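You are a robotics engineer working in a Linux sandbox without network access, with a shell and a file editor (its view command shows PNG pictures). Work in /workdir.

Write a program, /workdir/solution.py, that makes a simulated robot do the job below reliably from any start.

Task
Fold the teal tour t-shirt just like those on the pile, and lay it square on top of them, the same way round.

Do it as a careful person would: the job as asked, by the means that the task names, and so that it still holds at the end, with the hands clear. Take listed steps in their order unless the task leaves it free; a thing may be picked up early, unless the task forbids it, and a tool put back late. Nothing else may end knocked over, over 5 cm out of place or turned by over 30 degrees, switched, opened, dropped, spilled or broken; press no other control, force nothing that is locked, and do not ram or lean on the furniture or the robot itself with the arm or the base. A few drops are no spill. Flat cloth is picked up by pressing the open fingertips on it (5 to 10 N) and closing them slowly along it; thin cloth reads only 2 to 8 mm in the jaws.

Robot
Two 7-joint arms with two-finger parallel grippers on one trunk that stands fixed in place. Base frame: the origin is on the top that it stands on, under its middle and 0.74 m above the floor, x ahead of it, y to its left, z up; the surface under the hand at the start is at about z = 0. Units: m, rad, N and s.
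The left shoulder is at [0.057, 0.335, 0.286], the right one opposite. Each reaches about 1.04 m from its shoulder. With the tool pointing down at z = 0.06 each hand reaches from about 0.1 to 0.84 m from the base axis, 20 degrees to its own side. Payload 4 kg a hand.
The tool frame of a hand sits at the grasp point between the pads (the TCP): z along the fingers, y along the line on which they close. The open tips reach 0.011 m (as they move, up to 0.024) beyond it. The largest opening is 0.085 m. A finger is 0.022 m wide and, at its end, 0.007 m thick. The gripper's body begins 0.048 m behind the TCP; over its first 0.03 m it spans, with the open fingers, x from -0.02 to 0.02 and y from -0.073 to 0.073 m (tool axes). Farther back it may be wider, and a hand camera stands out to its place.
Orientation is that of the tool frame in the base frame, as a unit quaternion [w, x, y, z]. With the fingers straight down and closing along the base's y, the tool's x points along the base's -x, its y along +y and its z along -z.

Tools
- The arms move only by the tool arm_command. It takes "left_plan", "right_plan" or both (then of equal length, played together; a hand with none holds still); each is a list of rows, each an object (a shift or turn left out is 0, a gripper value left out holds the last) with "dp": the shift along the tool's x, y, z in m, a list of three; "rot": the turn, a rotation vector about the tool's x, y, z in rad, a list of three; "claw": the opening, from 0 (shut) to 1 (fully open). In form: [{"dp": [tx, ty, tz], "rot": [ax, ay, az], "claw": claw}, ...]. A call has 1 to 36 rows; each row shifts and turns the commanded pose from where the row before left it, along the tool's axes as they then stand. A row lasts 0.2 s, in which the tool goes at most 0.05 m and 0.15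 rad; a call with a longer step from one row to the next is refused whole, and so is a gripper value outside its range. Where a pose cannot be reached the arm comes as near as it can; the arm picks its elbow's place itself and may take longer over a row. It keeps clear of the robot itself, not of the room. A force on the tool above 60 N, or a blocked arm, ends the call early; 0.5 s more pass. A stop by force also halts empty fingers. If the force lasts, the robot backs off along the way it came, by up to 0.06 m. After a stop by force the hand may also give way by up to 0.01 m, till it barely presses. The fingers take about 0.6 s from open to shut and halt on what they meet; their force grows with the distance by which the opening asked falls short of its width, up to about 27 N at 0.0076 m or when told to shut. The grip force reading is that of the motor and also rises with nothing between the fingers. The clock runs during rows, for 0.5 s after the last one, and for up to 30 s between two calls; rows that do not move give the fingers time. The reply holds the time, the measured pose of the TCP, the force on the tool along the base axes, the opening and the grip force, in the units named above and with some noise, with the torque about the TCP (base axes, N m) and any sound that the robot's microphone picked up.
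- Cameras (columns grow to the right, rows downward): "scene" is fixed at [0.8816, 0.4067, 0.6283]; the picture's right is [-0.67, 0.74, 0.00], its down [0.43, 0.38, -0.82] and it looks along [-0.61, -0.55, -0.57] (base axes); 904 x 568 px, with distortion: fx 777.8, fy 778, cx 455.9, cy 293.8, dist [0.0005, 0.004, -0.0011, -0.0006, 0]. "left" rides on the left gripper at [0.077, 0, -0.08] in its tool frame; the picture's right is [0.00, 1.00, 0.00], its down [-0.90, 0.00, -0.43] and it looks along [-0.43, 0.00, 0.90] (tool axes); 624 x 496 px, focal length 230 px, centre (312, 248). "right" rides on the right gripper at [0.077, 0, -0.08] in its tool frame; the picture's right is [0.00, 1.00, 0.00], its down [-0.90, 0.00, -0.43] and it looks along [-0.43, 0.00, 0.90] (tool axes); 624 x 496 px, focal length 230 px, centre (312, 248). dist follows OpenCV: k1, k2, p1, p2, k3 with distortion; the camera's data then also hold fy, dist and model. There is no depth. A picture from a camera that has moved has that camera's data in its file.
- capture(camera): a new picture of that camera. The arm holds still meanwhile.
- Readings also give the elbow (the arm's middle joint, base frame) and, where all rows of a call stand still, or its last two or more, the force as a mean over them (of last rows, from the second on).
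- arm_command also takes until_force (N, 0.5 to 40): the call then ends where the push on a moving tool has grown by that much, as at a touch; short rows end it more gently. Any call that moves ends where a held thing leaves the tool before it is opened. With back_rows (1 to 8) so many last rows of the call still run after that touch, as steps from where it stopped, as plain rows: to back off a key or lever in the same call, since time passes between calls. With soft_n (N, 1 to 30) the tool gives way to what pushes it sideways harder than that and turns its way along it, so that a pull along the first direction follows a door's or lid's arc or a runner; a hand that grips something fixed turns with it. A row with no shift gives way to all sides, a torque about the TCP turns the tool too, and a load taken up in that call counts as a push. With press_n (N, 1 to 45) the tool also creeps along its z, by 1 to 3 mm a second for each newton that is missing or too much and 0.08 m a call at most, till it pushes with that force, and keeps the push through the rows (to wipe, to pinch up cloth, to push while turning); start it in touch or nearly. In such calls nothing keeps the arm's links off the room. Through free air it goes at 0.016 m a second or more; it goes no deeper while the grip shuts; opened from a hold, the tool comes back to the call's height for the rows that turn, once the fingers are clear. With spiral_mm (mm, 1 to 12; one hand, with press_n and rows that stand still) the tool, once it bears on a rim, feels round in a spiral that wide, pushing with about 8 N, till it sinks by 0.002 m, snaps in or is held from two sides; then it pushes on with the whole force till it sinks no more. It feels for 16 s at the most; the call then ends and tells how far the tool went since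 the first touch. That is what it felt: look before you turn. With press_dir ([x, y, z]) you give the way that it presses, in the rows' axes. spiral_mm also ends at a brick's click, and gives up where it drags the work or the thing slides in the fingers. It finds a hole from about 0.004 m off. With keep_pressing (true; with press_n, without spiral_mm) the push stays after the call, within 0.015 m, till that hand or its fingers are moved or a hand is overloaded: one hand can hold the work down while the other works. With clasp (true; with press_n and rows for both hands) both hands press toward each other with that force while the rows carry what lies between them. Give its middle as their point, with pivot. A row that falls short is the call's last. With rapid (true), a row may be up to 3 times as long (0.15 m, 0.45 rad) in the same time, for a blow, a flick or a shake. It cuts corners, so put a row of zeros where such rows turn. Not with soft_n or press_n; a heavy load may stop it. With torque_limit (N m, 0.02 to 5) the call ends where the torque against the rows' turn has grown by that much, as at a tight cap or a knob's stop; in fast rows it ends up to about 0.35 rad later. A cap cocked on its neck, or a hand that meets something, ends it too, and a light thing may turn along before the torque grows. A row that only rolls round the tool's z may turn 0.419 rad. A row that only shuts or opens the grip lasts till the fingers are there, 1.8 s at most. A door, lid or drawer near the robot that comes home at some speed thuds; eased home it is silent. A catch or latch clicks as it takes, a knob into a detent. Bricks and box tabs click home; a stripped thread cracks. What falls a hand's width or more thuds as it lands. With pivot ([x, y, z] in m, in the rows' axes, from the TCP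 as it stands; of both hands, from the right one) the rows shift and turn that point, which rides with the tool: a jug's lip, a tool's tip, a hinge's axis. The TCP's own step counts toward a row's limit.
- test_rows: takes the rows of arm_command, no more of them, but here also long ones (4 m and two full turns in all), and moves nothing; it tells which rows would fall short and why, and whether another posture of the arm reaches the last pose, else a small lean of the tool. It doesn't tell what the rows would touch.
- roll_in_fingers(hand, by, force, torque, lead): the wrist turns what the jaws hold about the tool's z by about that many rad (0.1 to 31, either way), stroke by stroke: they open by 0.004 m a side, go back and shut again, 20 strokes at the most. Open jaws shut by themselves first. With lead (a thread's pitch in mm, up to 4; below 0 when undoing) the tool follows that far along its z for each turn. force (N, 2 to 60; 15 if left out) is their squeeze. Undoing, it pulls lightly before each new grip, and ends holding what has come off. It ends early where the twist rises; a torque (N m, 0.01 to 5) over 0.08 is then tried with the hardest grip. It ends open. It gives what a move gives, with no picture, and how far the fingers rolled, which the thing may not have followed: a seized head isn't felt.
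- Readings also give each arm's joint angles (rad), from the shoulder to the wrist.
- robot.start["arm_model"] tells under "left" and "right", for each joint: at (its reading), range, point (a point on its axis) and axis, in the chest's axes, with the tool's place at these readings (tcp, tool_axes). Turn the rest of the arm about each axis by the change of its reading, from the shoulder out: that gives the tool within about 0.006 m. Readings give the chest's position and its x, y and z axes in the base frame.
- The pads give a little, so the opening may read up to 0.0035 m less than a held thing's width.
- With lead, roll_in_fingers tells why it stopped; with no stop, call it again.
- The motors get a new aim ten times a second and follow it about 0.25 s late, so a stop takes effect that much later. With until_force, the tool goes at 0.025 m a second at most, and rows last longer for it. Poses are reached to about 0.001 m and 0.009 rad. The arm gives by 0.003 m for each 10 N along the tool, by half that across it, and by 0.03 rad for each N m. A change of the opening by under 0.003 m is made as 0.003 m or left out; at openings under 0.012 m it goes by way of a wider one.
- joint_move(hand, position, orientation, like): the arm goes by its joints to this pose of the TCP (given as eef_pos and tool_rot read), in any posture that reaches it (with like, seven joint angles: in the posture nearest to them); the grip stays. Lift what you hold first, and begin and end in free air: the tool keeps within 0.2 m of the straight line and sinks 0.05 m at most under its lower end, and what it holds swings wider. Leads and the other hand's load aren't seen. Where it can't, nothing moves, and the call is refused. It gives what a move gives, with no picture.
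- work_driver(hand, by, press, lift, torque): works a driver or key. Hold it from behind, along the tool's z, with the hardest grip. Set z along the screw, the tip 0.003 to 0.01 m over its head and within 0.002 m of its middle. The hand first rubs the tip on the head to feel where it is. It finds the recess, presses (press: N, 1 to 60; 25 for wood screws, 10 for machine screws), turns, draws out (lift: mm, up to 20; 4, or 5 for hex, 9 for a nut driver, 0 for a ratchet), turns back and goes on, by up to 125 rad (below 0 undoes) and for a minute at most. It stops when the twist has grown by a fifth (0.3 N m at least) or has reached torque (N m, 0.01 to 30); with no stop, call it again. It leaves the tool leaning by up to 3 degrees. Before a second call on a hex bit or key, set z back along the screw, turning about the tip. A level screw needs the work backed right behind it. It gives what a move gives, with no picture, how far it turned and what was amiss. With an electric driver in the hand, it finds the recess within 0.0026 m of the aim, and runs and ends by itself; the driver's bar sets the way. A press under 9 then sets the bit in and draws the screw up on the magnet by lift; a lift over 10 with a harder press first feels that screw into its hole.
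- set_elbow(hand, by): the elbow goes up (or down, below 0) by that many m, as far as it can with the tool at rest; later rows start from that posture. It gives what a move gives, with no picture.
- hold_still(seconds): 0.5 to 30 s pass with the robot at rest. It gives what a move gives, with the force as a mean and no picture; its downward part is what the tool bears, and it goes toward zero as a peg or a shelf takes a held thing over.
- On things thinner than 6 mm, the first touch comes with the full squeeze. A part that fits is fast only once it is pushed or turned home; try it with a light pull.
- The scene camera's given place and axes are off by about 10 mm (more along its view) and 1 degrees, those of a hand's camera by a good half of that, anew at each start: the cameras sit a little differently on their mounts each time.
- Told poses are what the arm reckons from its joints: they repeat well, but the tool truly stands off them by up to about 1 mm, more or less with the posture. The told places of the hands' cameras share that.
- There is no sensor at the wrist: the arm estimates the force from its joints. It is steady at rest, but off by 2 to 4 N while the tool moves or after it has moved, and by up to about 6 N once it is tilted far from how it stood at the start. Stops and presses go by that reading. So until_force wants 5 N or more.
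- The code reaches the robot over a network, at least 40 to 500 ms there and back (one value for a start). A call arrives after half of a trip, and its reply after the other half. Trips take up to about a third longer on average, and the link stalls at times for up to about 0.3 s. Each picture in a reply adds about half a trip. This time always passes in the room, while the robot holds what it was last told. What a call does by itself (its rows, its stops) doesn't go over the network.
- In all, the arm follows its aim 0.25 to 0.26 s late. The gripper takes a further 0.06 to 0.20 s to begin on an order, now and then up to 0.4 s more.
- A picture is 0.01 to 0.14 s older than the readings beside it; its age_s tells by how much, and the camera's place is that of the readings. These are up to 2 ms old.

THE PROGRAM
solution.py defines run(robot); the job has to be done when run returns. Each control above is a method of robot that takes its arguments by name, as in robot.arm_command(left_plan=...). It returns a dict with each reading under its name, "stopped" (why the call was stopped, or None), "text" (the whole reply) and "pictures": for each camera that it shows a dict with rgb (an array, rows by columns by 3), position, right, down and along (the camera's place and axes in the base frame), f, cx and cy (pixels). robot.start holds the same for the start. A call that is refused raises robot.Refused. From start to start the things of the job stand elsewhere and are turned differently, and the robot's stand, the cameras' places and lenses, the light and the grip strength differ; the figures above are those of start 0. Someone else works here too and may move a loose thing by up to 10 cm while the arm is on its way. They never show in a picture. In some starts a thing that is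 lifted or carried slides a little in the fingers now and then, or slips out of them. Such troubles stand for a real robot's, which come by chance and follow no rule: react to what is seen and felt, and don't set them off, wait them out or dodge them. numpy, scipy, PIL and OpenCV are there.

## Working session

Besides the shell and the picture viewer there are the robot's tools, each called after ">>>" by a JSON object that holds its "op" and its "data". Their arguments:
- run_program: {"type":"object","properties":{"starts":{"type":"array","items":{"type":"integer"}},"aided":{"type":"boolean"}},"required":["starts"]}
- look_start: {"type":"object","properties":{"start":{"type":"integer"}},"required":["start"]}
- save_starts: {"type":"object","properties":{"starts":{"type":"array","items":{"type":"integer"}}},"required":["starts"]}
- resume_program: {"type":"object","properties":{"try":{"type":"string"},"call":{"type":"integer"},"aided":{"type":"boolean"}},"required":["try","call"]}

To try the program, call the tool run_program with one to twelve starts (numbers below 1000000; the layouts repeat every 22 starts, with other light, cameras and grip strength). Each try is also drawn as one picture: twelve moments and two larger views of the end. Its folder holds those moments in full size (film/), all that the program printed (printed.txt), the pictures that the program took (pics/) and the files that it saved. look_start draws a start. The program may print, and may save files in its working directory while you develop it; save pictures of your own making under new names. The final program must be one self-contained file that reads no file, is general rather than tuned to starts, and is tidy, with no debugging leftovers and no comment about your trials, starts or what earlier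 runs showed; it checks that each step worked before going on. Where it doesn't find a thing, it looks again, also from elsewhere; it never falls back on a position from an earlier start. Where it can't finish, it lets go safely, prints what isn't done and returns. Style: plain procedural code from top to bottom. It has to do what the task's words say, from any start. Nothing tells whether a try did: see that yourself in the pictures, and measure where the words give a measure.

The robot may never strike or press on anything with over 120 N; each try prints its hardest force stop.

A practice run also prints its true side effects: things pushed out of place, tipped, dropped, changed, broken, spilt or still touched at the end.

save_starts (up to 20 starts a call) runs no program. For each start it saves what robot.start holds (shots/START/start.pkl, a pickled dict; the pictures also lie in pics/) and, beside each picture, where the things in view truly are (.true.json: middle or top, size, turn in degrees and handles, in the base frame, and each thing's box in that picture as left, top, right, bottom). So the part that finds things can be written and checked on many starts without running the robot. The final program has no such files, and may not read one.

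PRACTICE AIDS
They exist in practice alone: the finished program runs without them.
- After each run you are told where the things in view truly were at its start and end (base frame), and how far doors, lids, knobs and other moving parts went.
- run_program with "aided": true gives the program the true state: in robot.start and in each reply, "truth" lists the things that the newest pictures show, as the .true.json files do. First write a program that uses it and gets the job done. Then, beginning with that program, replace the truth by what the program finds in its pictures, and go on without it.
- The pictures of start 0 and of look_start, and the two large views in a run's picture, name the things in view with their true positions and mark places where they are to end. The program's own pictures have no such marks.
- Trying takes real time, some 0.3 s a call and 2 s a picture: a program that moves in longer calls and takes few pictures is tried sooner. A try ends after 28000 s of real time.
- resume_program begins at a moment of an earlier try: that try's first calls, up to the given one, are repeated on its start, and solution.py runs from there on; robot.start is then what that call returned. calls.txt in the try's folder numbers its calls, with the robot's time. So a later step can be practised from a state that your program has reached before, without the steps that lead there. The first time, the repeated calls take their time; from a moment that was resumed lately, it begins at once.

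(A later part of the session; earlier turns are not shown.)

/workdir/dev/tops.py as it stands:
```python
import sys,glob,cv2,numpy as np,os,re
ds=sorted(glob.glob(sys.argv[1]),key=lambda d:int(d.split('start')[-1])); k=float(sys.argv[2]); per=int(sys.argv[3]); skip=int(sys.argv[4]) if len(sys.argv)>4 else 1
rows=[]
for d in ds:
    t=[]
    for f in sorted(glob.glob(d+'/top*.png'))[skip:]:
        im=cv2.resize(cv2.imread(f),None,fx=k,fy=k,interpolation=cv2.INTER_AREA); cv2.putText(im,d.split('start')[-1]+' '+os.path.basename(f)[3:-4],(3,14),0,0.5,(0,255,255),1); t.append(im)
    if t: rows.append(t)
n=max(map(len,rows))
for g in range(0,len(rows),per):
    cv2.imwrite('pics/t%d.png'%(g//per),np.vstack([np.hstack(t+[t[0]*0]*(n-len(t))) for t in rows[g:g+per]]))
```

>>> {"op": "run_program", "data": {"starts": [21,43,65,87,109,131,153,175,197,219,241,263], "aided": true}}

```text
start 21: the program ran to its end; ended at 222 s after 88 calls; force stops 0; side effects: none; picture: runs/013_start21/film.png
truly, at the start (base frame, m): teal tour t-shirt middle [0.622, -0.396, 0.041], its own corners (two of the hem, then the upper outer ends) [[0.484, -0.358, 0.002], [0.621, -0.377, 0.001], [0.539, -0.476, 0.003], [0.549, -0.32, 0.001]], the middle of its top edge [0.762, -0.399, 0.009], 13% lying open; folded tour t-shirt middle [0.536, -0.707, 0.049], turned 94.0 degrees; folded tour t-shirt middle [0.527, -0.709, 0.029], turned 95.0 degrees; folded tour t-shirt middle [0.521, -0.712, 0.009], turned 93.0 degrees
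truly, at the end (base frame, m): teal tour t-shirt middle [0.388, -0.072, 0.009], its own corners (two of the hem, then the upper outer ends) [[0.402, 0.322, 0.011], [0.397, 0.118, 0.006], [0.297, -0.348, 0.003], [0.697, -0.086, 0.017]], the middle of its top edge [0.458, -0.326, 0.018], 61% lying open; folded tour t-shirt middle [0.527, -0.709, 0.029], turned 95.0 degrees
TypeError("'<' not supported between instances of 'function' and 'int'")
variant <function Robot.__getattr__.<locals>.call at 0x7ff09cbc0c20>

start 43: the program ran to its end; ended at 226 s after 85 calls; force stops 0; side effects: none; picture: runs/013_start43/film.png
truly, at the start (base frame, m): teal tour t-shirt middle [0.622, -0.396, 0.041], its own corners (two of the hem, then the upper outer ends) [[0.484, -0.358, 0.002], [0.621, -0.377, 0.001], [0.539, -0.476, 0.003], [0.549, -0.32, 0.001]], the middle of its top edge [0.762, -0.399, 0.009], 13% lying open; folded tour t-shirt middle [0.536, -0.707, 0.049], turned 94.0 degrees; folded tour t-shirt middle [0.527, -0.709, 0.029], turned 95.0 degrees; folded tour t-shirt middle [0.521, -0.712, 0.009], turned 93.0 degrees
truly, at the end (base frame, m): teal tour t-shirt middle [0.582, -0.134, 0.008], its own corners (two of the hem, then the upper outer ends) [[0.344, 0.007, 0.002], [0.681, 0.278, 0.005], [0.353, -0.08, 0.008], [0.674, -0.436, 0.005]], the middle of its top edge [0.587, -0.379, 0.008], 48% lying open; folded tour t-shirt middle [0.527, -0.709, 0.029], turned 95.0 degrees; folded tour t-shirt middle [0.536, -0.707, 0.049], turned 94.0 degrees; folded tour t-shirt middle [0.521, -0.712, 0.009], turned 93.0 degrees
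TypeError("'<' not supported between instances of 'function' and 'int'")
variant <function Robot.__getattr__.<locals>.call at 0x7f4ae2344c20>

start 65: the program ran to its end; ended at 216 s after 85 calls; force stops 0; side effects: none; picture: runs/013_start65/film.png
truly, at the start (base frame, m): teal tour t-shirt middle [0.622, -0.396, 0.041], its own corners (two of the hem, then the upper outer ends) [[0.484, -0.358, 0.002], [0.621, -0.377, 0.001], [0.539, -0.476, 0.003], [0.549, -0.32, 0.001]], the middle of its top edge [0.762, -0.399, 0.009], 13% lying open; folded tour t-shirt middle [0.536, -0.707, 0.049], turned 94.0 degrees; folded tour t-shirt middle [0.527, -0.709, 0.029], turned 95.0 degrees; folded tour t-shirt middle [0.521, -0.712, 0.009], turned 93.0 degrees
truly, at the end (base frame, m): teal tour t-shirt middle [0.569, -0.118, 0.007], its own corners (two of the hem, then the upper outer ends) [[0.344, 0.0, 0.002], [0.693, 0.287, 0.002], [0.307, -0.03, 0.004], [0.69, -0.41, 0.001]], the middle of its top edge [0.497, -0.354, 0.002], 53% lying open; folded tour t-shirt middle [0.527, -0.709, 0.029], turned 95.0 degrees; folded tour t-shirt middle [0.536, -0.707, 0.049], turned 94.0 degrees; folded tour t-shirt middle [0.521, -0.712, 0.009], turned 93.0 degrees
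TypeError("'<' not supported between instances of 'function' and 'int'")
variant <function Robot.__getattr__.<locals>.call at 0x7fe96aa84c20>

start 87: the program ran to its end; ended at 207 s after 85 calls; force stops 0; side effects: none; picture: runs/013_start87/film.png
truly, at the start (base frame, m): teal tour t-shirt middle [0.622, -0.396, 0.041], its own corners (two of the hem, then the upper outer ends) [[0.484, -0.358, 0.002], [0.621, -0.378, 0.001], [0.539, -0.476, 0.003], [0.549, -0.32, 0.001]], the middle of its top edge [0.762, -0.399, 0.009], 13% lying open; folded tour t-shirt middle [0.536, -0.708, 0.049], turned 94.0 degrees; folded tour t-shirt middle [0.527, -0.709, 0.029], turned 95.0 degrees; folded tour t-shirt middle [0.521, -0.712, 0.009], turned 93.0 degrees
truly, at the end (base frame, m): teal tour t-shirt middle [0.605, -0.157, 0.012], its own corners (two of the hem, then the upper outer ends) [[0.359, 0.002, 0.002], [0.677, 0.271, 0.021], [0.507, -0.242, 0.013], [0.676, -0.405, 0.014]], the middle of its top edge [0.652, -0.429, 0.002], 45% lying open; folded tour t-shirt middle [0.527, -0.709, 0.029], turned 95.0 degrees; folded tour t-shirt middle [0.536, -0.708, 0.049], turned 94.0 degrees; folded tour t-shirt middle [0.521, -0.712, 0.009], turned 93.0 degrees
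TypeError("'<' not supported between instances of 'function' and 'int'")
variant <function Robot.__getattr__.<locals>.call at 0x7fb306440c20>

start 109: the program ran to its end; ended at 130 s after 56 calls; force stops 0; side effects: none; picture: runs/013_start109/film.png
truly, at the start (base frame, m): teal tour t-shirt middle [0.622, -0.396, 0.041], its own corners (two of the hem, then the upper outer ends) [[0.484, -0.358, 0.002], [0.621, -0.378, 0.001], [0.539, -0.476, 0.003], [0.549, -0.32, 0.001]], the middle of its top edge [0.762, -0.399, 0.009], 13% lying open; folded tour t-shirt middle [0.536, -0.708, 0.049], turned 94.0 degrees; folded tour t-shirt middle [0.527, -0.709, 0.029], turned 95.0 degrees; folded tour t-shirt middle [0.521, -0.712, 0.009], turned 93.0 degrees
truly, at the end (base frame, m): teal tour t-shirt middle [0.577, -0.076, 0.006], its own corners (two of the hem, then the upper outer ends) [[0.4, 0.029, 0.002], [0.681, 0.296, 0.007], [0.319, 0.065, 0.011], [0.645, -0.439, 0.006]], the middle of its top edge [0.448, -0.281, 0.002], 55% lying open
TypeError("'<' not supported between instances of 'function' and 'int'")
variant <function Robot.__getattr__.<locals>.call at 0x7f9bc5b40c20>

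start 131: the program ran to its end; ended at 138 s after 56 calls; force stops 0; side effects: none; picture: runs/013_start131/film.png
truly, at the start (base frame, m): teal tour t-shirt middle [0.622, -0.396, 0.041], its own corners (two of the hem, then the upper outer ends) [[0.484, -0.358, 0.002], [0.621, -0.377, 0.001], [0.539, -0.476, 0.003], [0.549, -0.32, 0.001]], the middle of its top edge [0.762, -0.399, 0.009], 13% lying open; folded tour t-shirt middle [0.536, -0.707, 0.049], turned 94.0 degrees; folded tour t-shirt middle [0.527, -0.709, 0.029], turned 95.0 degrees; folded tour t-shirt middle [0.521, -0.712, 0.009], turned 93.0 degrees
truly, at the end (base frame, m): teal tour t-shirt middle [0.585, -0.095, 0.007], its own corners (two of the hem, then the upper outer ends) [[0.403, 0.019, 0.002], [0.706, 0.312, 0.007], [0.333, 0.017, 0.005], [0.6, -0.438, 0.01]], the middle of its top edge [0.483, -0.317, 0.002], 53% lying open
TypeError("'<' not supported between instances of 'function' and 'int'")
variant <function Robot.__getattr__.<locals>.call at 0x7fac7a6b8c20>

start 153: the program ran to its end; ended at 210 s after 85 calls; force stops 0; side effects: none; picture: runs/013_start153/film.png
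truly, at the start (base frame, m): teal tour t-shirt middle [0.622, -0.396, 0.041], its own corners (two of the hem, then the upper outer ends) [[0.484, -0.358, 0.002], [0.621, -0.378, 0.001], [0.539, -0.476, 0.003], [0.549, -0.32, 0.001]], the middle of its top edge [0.762, -0.399, 0.009], 13% lying open; folded tour t-shirt middle [0.536, -0.708, 0.049], turned 94.0 degrees; folded tour t-shirt middle [0.527, -0.709, 0.029], turned 95.0 degrees; folded tour t-shirt middle [0.521, -0.712, 0.009], turned 93.0 degrees
truly, at the end (base frame, m): teal tour t-shirt middle [0.62, -0.06, 0.01], its own corners (two of the hem, then the upper outer ends) [[0.4, 0.03, 0.002], [0.677, 0.371, 0.006], [0.417, -0.07, 0.01], [0.667, -0.401, 0.025]], the middle of its top edge [0.702, -0.296, 0.023], 40% lying open; folded tour t-shirt middle [0.527, -0.709, 0.029], turned 95.0 degrees; folded tour t-shirt middle [0.536, -0.708, 0.049], turned 94.0 degrees; folded tour t-shirt middle [0.521, -0.712, 0.009], turned 93.0 degrees
TypeError("'<' not supported between instances of 'function' and 'int'")
variant <function Robot.__getattr__.<locals>.call at 0x7fca98744c20>

start 175: the program ran to its end; ended at 200 s after 85 calls; force stops 0; side effects: none; picture: runs/013_start175/film.png
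truly, at the start (base frame, m): teal tour t-shirt middle [0.622, -0.396, 0.041], its own corners (two of the hem, then the upper outer ends) [[0.484, -0.358, 0.002], [0.621, -0.378, 0.001], [0.539, -0.476, 0.003], [0.549, -0.32, 0.001]], the middle of its top edge [0.762, -0.399, 0.009], 13% lying open; folded tour t-shirt middle [0.536, -0.708, 0.049], turned 94.0 degrees; folded tour t-shirt middle [0.527, -0.709, 0.029], turned 95.0 degrees; folded tour t-shirt middle [0.521, -0.712, 0.009], turned 93.0 degrees
truly, at the end (base frame, m): teal tour t-shirt middle [0.611, -0.129, 0.008], its own corners (two of the hem, then the upper outer ends) [[0.406, -0.013, 0.016], [0.688, 0.29, 0.003], [0.36, -0.037, 0.012], [0.674, -0.473, 0.019]], the middle of its top edge [0.555, -0.359, 0.004], 49% lying open; folded tour t-shirt middle [0.527, -0.709, 0.029], turned 95.0 degrees; folded tour t-shirt middle [0.536, -0.708, 0.049], turned 94.0 degrees; folded tour t-shirt middle [0.521, -0.712, 0.009], turned 93.0 degrees
TypeError("'<' not supported between instances of 'function' and 'int'")
variant <function Robot.__getattr__.<locals>.call at 0x7fccaac44c20>

start 197: the program ran to its end; ended at 149 s after 56 calls; force stops 0; side effects: none; picture: runs/013_start197/film.png
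truly, at the start (base frame, m): teal tour t-shirt middle [0.622, -0.396, 0.041], its own corners (two of the hem, then the upper outer ends) [[0.484, -0.358, 0.002], [0.621, -0.378, 0.001], [0.539, -0.476, 0.003], [0.549, -0.32, 0.001]], the middle of its top edge [0.762, -0.399, 0.009], 13% lying open; folded tour t-shirt middle [0.536, -0.708, 0.049], turned 94.0 degrees; folded tour t-shirt middle [0.527, -0.709, 0.029], turned 95.0 degrees; folded tour t-shirt middle [0.521, -0.712, 0.009], turned 93.0 degrees
truly, at the end (base frame, m): teal tour t-shirt middle [0.559, -0.086, 0.005], its own corners (two of the hem, then the upper outer ends) [[0.415, 0.008, 0.002], [0.706, 0.321, 0.006], [0.265, 0.051, 0.007], [0.682, -0.462, 0.01]], the middle of its top edge [0.407, -0.292, 0.002], 61% lying open
TypeError("'<' not supported between instances of 'function' and 'int'")
variant <function Robot.__getattr__.<locals>.call at 0x7f35fc1acc20>

start 219: the program ran to its end; ended at 192 s after 85 calls; force stops 0; side effects: none; picture: runs/013_start219/film.png
truly, at the start (base frame, m): teal tour t-shirt middle [0.622, -0.396, 0.041], its own corners (two of the hem, then the upper outer ends) [[0.484, -0.358, 0.002], [0.621, -0.378, 0.001], [0.539, -0.476, 0.003], [0.549, -0.32, 0.001]], the middle of its top edge [0.762, -0.399, 0.009], 13% lying open; folded tour t-shirt middle [0.536, -0.708, 0.049], turned 94.0 degrees; folded tour t-shirt middle [0.527, -0.709, 0.029], turned 95.0 degrees; folded tour t-shirt middle [0.521, -0.712, 0.009], turned 93.0 degrees
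truly, at the end (base frame, m): teal tour t-shirt middle [0.565, -0.11, 0.006], its own corners (two of the hem, then the upper outer ends) [[0.406, -0.019, 0.01], [0.674, 0.309, 0.003], [0.285, 0.019, 0.001], [0.685, -0.461, 0.021]], the middle of its top edge [0.432, -0.322, 0.002], 57% lying open; folded tour t-shirt middle [0.527, -0.709, 0.029], turned 95.0 degrees; folded tour t-shirt middle [0.536, -0.708, 0.049], turned 94.0 degrees; folded tour t-shirt middle [0.521, -0.712, 0.009], turned 93.0 degrees
TypeError("'<' not supported between instances of 'function' and 'int'")
variant <function Robot.__getattr__.<locals>.call at 0x7fef1d884c20>

start 241: the program ran to its end; ended at 134 s after 56 calls; force stops 0; side effects: none; picture: runs/013_start241/film.png
truly, at the start (base frame, m): teal tour t-shirt middle [0.622, -0.396, 0.041], its own corners (two of the hem, then the upper outer ends) [[0.484, -0.358, 0.002], [0.621, -0.378, 0.001], [0.539, -0.476, 0.003], [0.549, -0.32, 0.001]], the middle of its top edge [0.762, -0.399, 0.009], 13% lying open; folded tour t-shirt middle [0.536, -0.708, 0.049], turned 94.0 degrees; folded tour t-shirt middle [0.527, -0.709, 0.029], turned 95.0 degrees; folded tour t-shirt middle [0.521, -0.712, 0.009], turned 93.0 degrees
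truly, at the end (base frame, m): teal tour t-shirt middle [0.587, -0.104, 0.007], its own corners (two of the hem, then the upper outer ends) [[0.392, 0.056, 0.003], [0.689, 0.308, 0.013], [0.351, 0.0, 0.005], [0.571, -0.449, 0.011]], the middle of its top edge [0.509, -0.338, 0.002], 53% lying open
TypeError("'<' not supported between instances of 'function' and 'int'")
variant <function Robot.__getattr__.<locals>.call at 0x7f7e41f60c20>

start 263: the program ran to its end; ended at 211 s after 85 calls; force stops 0; side effects: none; picture: runs/013_start263/film.png
truly, at the start (base frame, m): teal tour t-shirt middle [0.622, -0.396, 0.041], its own corners (two of the hem, then the upper outer ends) [[0.484, -0.358, 0.002], [0.621, -0.378, 0.001], [0.539, -0.476, 0.003], [0.549, -0.32, 0.001]], the middle of its top edge [0.762, -0.399, 0.009], 13% lying open; folded tour t-shirt middle [0.536, -0.708, 0.049], turned 94.0 degrees; folded tour t-shirt middle [0.527, -0.709, 0.029], turned 95.0 degrees; folded tour t-shirt middle [0.521, -0.712, 0.009], turned 93.0 degrees
truly, at the end (base frame, m): teal tour t-shirt middle [0.615, -0.132, 0.009], its own corners (two of the hem, then the upper outer ends) [[0.419, -0.036, 0.002], [0.678, 0.289, 0.023], [0.627, -0.175, 0.024], [0.698, -0.502, 0.013]], the middle of its top edge [0.423, -0.286, 0.003], 41% lying open; folded tour t-shirt middle [0.527, -0.709, 0.029], turned 95.0 degrees; folded tour t-shirt middle [0.536, -0.708, 0.049], turned 94.0 degrees; folded tour t-shirt middle [0.521, -0.712, 0.009], turned 93.0 degrees
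TypeError("'<' not supported between instances of 'function' and 'int'")
variant <function Robot.__getattr__.<locals>.call at 0x7f835c6b8c20>
```

```bash
cd /workdir; python3 dev/tops.py 'runs/013_*' 0.75 6 0; for d in runs/013_*; do echo $d $(grep -c . $d/log.txt) $(grep wall $d/log.txt | tail -1 | cut -c1-40); grep -E "FRAME|HELD|WIDTH|REFUSED|ERR|FAILED" $d/log.txt | cut -c1-200; done
```

```text
runs/013_start109 149 jump wall 905 t 129.4 | l [0.36, 0.15,
     WIDTH 0.746
  HELD [1, 3] [np.float64(0.006), np.float64(0.047)]
  FRAME diag rms 0.0022 [0.434, -0.292, 0.677, 0.411, 0.427, 0.902] print ([0.448, -0.298], np.float64(0.744)) u -0.277 0.367 v -0.002 0.598 truth [[0.272, 0.18], [0.291, 0.567], [0.352, 0.142], [-0.2
runs/013_start131 149 jump wall 900 t 137.7 | l [0.36, 0.15,
     WIDTH 0.767
  HELD [1, 3] [np.float64(0.013), np.float64(0.081)]
  FRAME diag rms 0.0038 [0.473, -0.332, 0.772, 0.448, 0.27, 0.977] print ([0.475, -0.342], np.float64(0.813)) u -0.234 0.361 v 0.004 0.636 truth [[0.3, 0.212], [0.282, 0.633], [0.35, 0.163], [-0.157, 
runs/013_start153 223 open/5 wall 1259 t 209.9 | l [0.699, 0.
     WIDTH 0.754
  HELD [1, 3] [np.float64(0.027), np.float64(0.213)]
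  FRAME diag rms 0.0082 [0.541, -0.435, 1.293, 1.155, 0.291, 0.599] print None u -0.156 0.294 v 0.015 0.760 truth [[0.296, 0.445], [0.057, 0.76], [0.258, 0.333], [0.058, 0.026], [-0.007, 0.077]] 0.027
     WIDTH 0.805
  HELD [1, 3] [np.float64(0.015), np.float64(0.026)]
  FRAME diag rms 0.0065 [0.731, -0.245, 3.156, 0.225, 0.176, 0.998] print None u -0.600 0.190 v 0.013 0.318 truth [[-0.265, 0.323], [-0.599, 0.043], [-0.148, 0.304], [0.187, 0.034], [0.064, 0.018]] 0.
     WIDTH 0.828
  HELD [1, 3] [np.float64(0.019), np.float64(0.021)]
runs/013_start175 223 open/5 wall 1263 t 200.1 | l [0.696, 0.
     WIDTH 0.758
  HELD [1, 3] [np.float64(0.005), np.float64(0.069)]
  FRAME diag rms 0.0030 [0.485, -0.292, 0.787, 0.436, 0.373, 0.891] print None u -0.227 0.344 v 0.003 0.609 truth [[0.314, 0.148], [0.29, 0.593], [0.326, 0.146], [-0.164, 0.042], [-0.005, 0.017]] 0.03
     WIDTH 0.756
  HELD [1, 3] [np.float64(0.017), np.float64(0.024)]
  FRAME diag rms 0.0034 [0.53, -0.353, 0.949, 0.448, 0.179, 0.935] print None u -0.213 0.358 v -0.011 0.643 truth [[0.326, 0.199], [0.269, 0.626], [0.342, 0.151], [-0.164, 0.014], [-0.006, 0.016]] 0.0
     WIDTH 0.773
  HELD [1, 3] [np.float64(0.02), np.float64(0.025)]
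runs/013_start197 149 jump wall 892 t 148.2 | l [0.36, 0.15,
     WIDTH 0.802
  HELD [1, 3] [np.float64(0.018), np.float64(0.015)]
  FRAME diag rms 0.0025 [0.395, -0.301, 0.69, 0.398, 0.496, 0.914] print ([0.404, -0.298], np.float64(0.747)) u -0.327 0.371 v -0.003 0.644 truth [[0.221, 0.214], [0.265, 0.639], [0.352, 0.129], [-0.3
runs/013_start21 272 open/5 wall 1572 t 221.7 | l [0.249, 0.
     ERR 0.603 time: 87.7
     WIDTH 0.819
  HELD [3, 3] [np.float64(0.841), np.float64(0.081)]
  FRAME diag rms 0.0040 [0.422, -0.318, 4.557, 0.497, 1.02, 1.012] print None u -0.129 0.309 v 0.003 0.238 truth [[0.008, 0.173], [-0.022, 0.197], [-0.081, 0.077], [0.197, 0.123], [0.04, 0.045]] 0.073
REFUSED right [ 0.37       -0.49        0.14832911] -1.570796326794536 it found no way there; nothing moved
     ERR 0.009 time: 154.7
     ERR 0.010 time: 157.8
     WIDTH 0.625
  HELD [3, 1] [np.float64(0.073), np.float64(0.111)]
     ERR 0.443 time: 162.8
  FRAME diag rms 0.0256 [0.222, -0.443, -2.276, 0.439, -1.183, 0.14] print None u -0.069 0.387 v -0.369 0.033 truth [[0.108, -0.235], [0.305, -0.254], [-0.034, -0.083], [0.052, -0.169], [0.057, 0.022]
     ERR 0.264 time: 206.7
     WIDTH 0.594
  HELD [0, 2] [np.float64(0.121), np.float64(0.114)]
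     ERR 0.020 time: 215.0
runs/013_start219 223 open/5 wall 1214 t 191.7 | l [0.698, 0.
     WIDTH 0.701
  HELD [1, 3] [np.float64(0.021), np.float64(0.029)]
  FRAME diag rms 0.0017 [0.444, -0.297, 0.789, 0.481, 0.484, 0.972] print None u -0.259 0.359 v 0.002 0.640 truth [[0.321, 0.177], [0.241, 0.633], [0.346, 0.161], [-0.214, 0.104], [-0.002, 0.017]] 0.0
     WIDTH 0.758
  HELD [1, 3] [np.float64(0.012), np.float64(0.024)]
  FRAME diag rms 0.0016 [0.422, -0.351, 0.744, 0.426, 0.405, 0.927] print None u -0.290 0.364 v 0.001 0.636 truth [[0.267, 0.195], [0.27, 0.625], [0.349, 0.147], [-0.243, 0.111], [-0.002, 0.016]] 0.03
     WIDTH 0.763
  HELD [1, 3] [np.float64(0.019), np.float64(0.02)]
runs/013_start241 149 jump wall 809 t 133.4 | l [0.36, 0.15,
     WIDTH 0.766
  HELD [1, 3] [np.float64(0.026), np.float64(0.126)]
  FRAME diag rms 0.0041 [0.513, -0.375, 0.519, -0.091, 0.884, 0.998] print ([0.529, -0.373], np.float64(1.007)) u -0.193 0.360 v -0.045 0.665 truth [[0.345, 0.289], [0.228, 0.661], [0.349, 0.22], [-0.
runs/013_start263 223 open/5 wall 1298 t 211.0 | l [0.699, 0.
     WIDTH 0.774
  HELD [1, 3] [np.float64(0.022), np.float64(0.29)]
  FRAME diag rms 0.0064 [0.64, -0.464, 1.5, 0.354, 1.667, 0.995] print None u -0.076 0.347 v 0.013 0.760 truth [[0.35, 0.553], [-0.003, 0.751], [0.237, 0.343], [0.229, 0.042], [-0.003, 0.054]] 0.031
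     WIDTH 0.823
  HELD [1, 3] [np.float64(0.022), np.float64(0.02)]
  FRAME diag rms 0.0220 [0.478, -0.272, -3.557, -1.45, 0.842, 1.155] print None u -0.606 0.124 v -0.285 0.152 truth [[-0.182, 0.155], [-0.603, 0.045], [-0.125, -0.071], [0.116, -0.277], [0.039, 0.018]
     WIDTH 0.848
  HELD [1, 3] [np.float64(0.02), np.float64(0.029)]
runs/013_start43 230 open/5 wall 1394 t 226.2 | l [0.698, 0.
     WIDTH 0.774
  HELD [1, 3] [np.float64(0.02), np.float64(0.161)]
  FRAME diag rms 0.0092 [0.492, -0.369, 0.412, -0.141, 2.816, 0.843] print None u -0.141 0.570 v -0.016 0.465 truth [[0.449, 0.076], [0.566, 0.452], [0.372, -0.0], [-0.072, 0.022], [0.005, 0.038]] 0.0
     WIDTH 0.854
  HELD [1, 3] [np.float64(0.018), np.float64(0.668)]
  FRAME diag rms 0.0072 [0.453, 0.13, 1.118, 0.396, 0.745, 0.985] print None u -0.146 0.288 v 0.015 0.328 truth [[0.241, 0.181], [-0.124, 0.322], [0.24, 0.17], [-0.113, 0.038], [-0.02, 0.063]] 0.061
     ERR 0.008 time: 208.1
     WIDTH 0.732
  HELD [1, 3] [np.float64(0.02), np.float64(0.016)]
runs/013_start65 237 open/5 wall 1437 t 215.5 | l [0.699, 0.
     WIDTH 0.803
  HELD [1, 3] [np.float64(0.01), np.float64(0.628)]
  FRAME diag rms 0.0037 [0.372, 0.051, 0.755, 0.386, 0.795, 0.974] print None u -0.145 0.303 v 0.006 0.445 truth [[0.317, 0.222], [0.005, 0.415], [0.254, 0.094], [-0.134, 0.076], [0.004, 0.018]] 0.067
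     ERR 0.009 time: 155.2
     ERR 0.334 time: 157.2
     WIDTH 0.732
  HELD [1, 3] [np.float64(0.211), np.float64(0.029)]
  FRAME diag rms 0.0085 [0.493, -0.513, 1.764, 0.315, 0.115, 0.772] print None u -0.233 0.326 v -0.001 0.424 truth [[0.329, 0.188], [-0.023, 0.418], [0.274, 0.125], [-0.194, 0.056], [-0.006, 0.044]] 0
     WIDTH 0.691
  HELD [1, 3] [np.float64(0.023), np.float64(0.024)]
runs/013_start87 237 open/5 wall 1327 t 206.9 | l [0.699, 0.
     WIDTH 0.732
  HELD [1, 3] [np.float64(0.027), np.float64(0.243)]
  FRAME diag rms 0.0106 [0.55, -0.365, 0.928, 0.556, 0.372, 0.275] print None u -0.142 0.364 v 0.015 0.626 truth [[0.357, 0.373], [0.282, 0.626], [0.312, 0.165], [0.052, 0.057], [0.01, 0.036]] 0.042
     WIDTH 0.656
  HELD [1, 3] [np.float64(0.021), np.float64(0.031)]
  FRAME diag rms 0.0124 [0.695, -0.421, 2.228, 2.663, 0.817, 0.287] print None u -0.409 0.116 v 0.014 0.567 truth [[0.039, 0.55], [-0.397, 0.557], [0.035, 0.291], [0.024, 0.05], [0.024, 0.04]] 0.054
     ERR 0.009 time: 192.6
     ERR 0.009 time: 195.3
     WIDTH 0.654
  HELD [1, 3] [np.float64(0.038), np.float64(0.024)]
```

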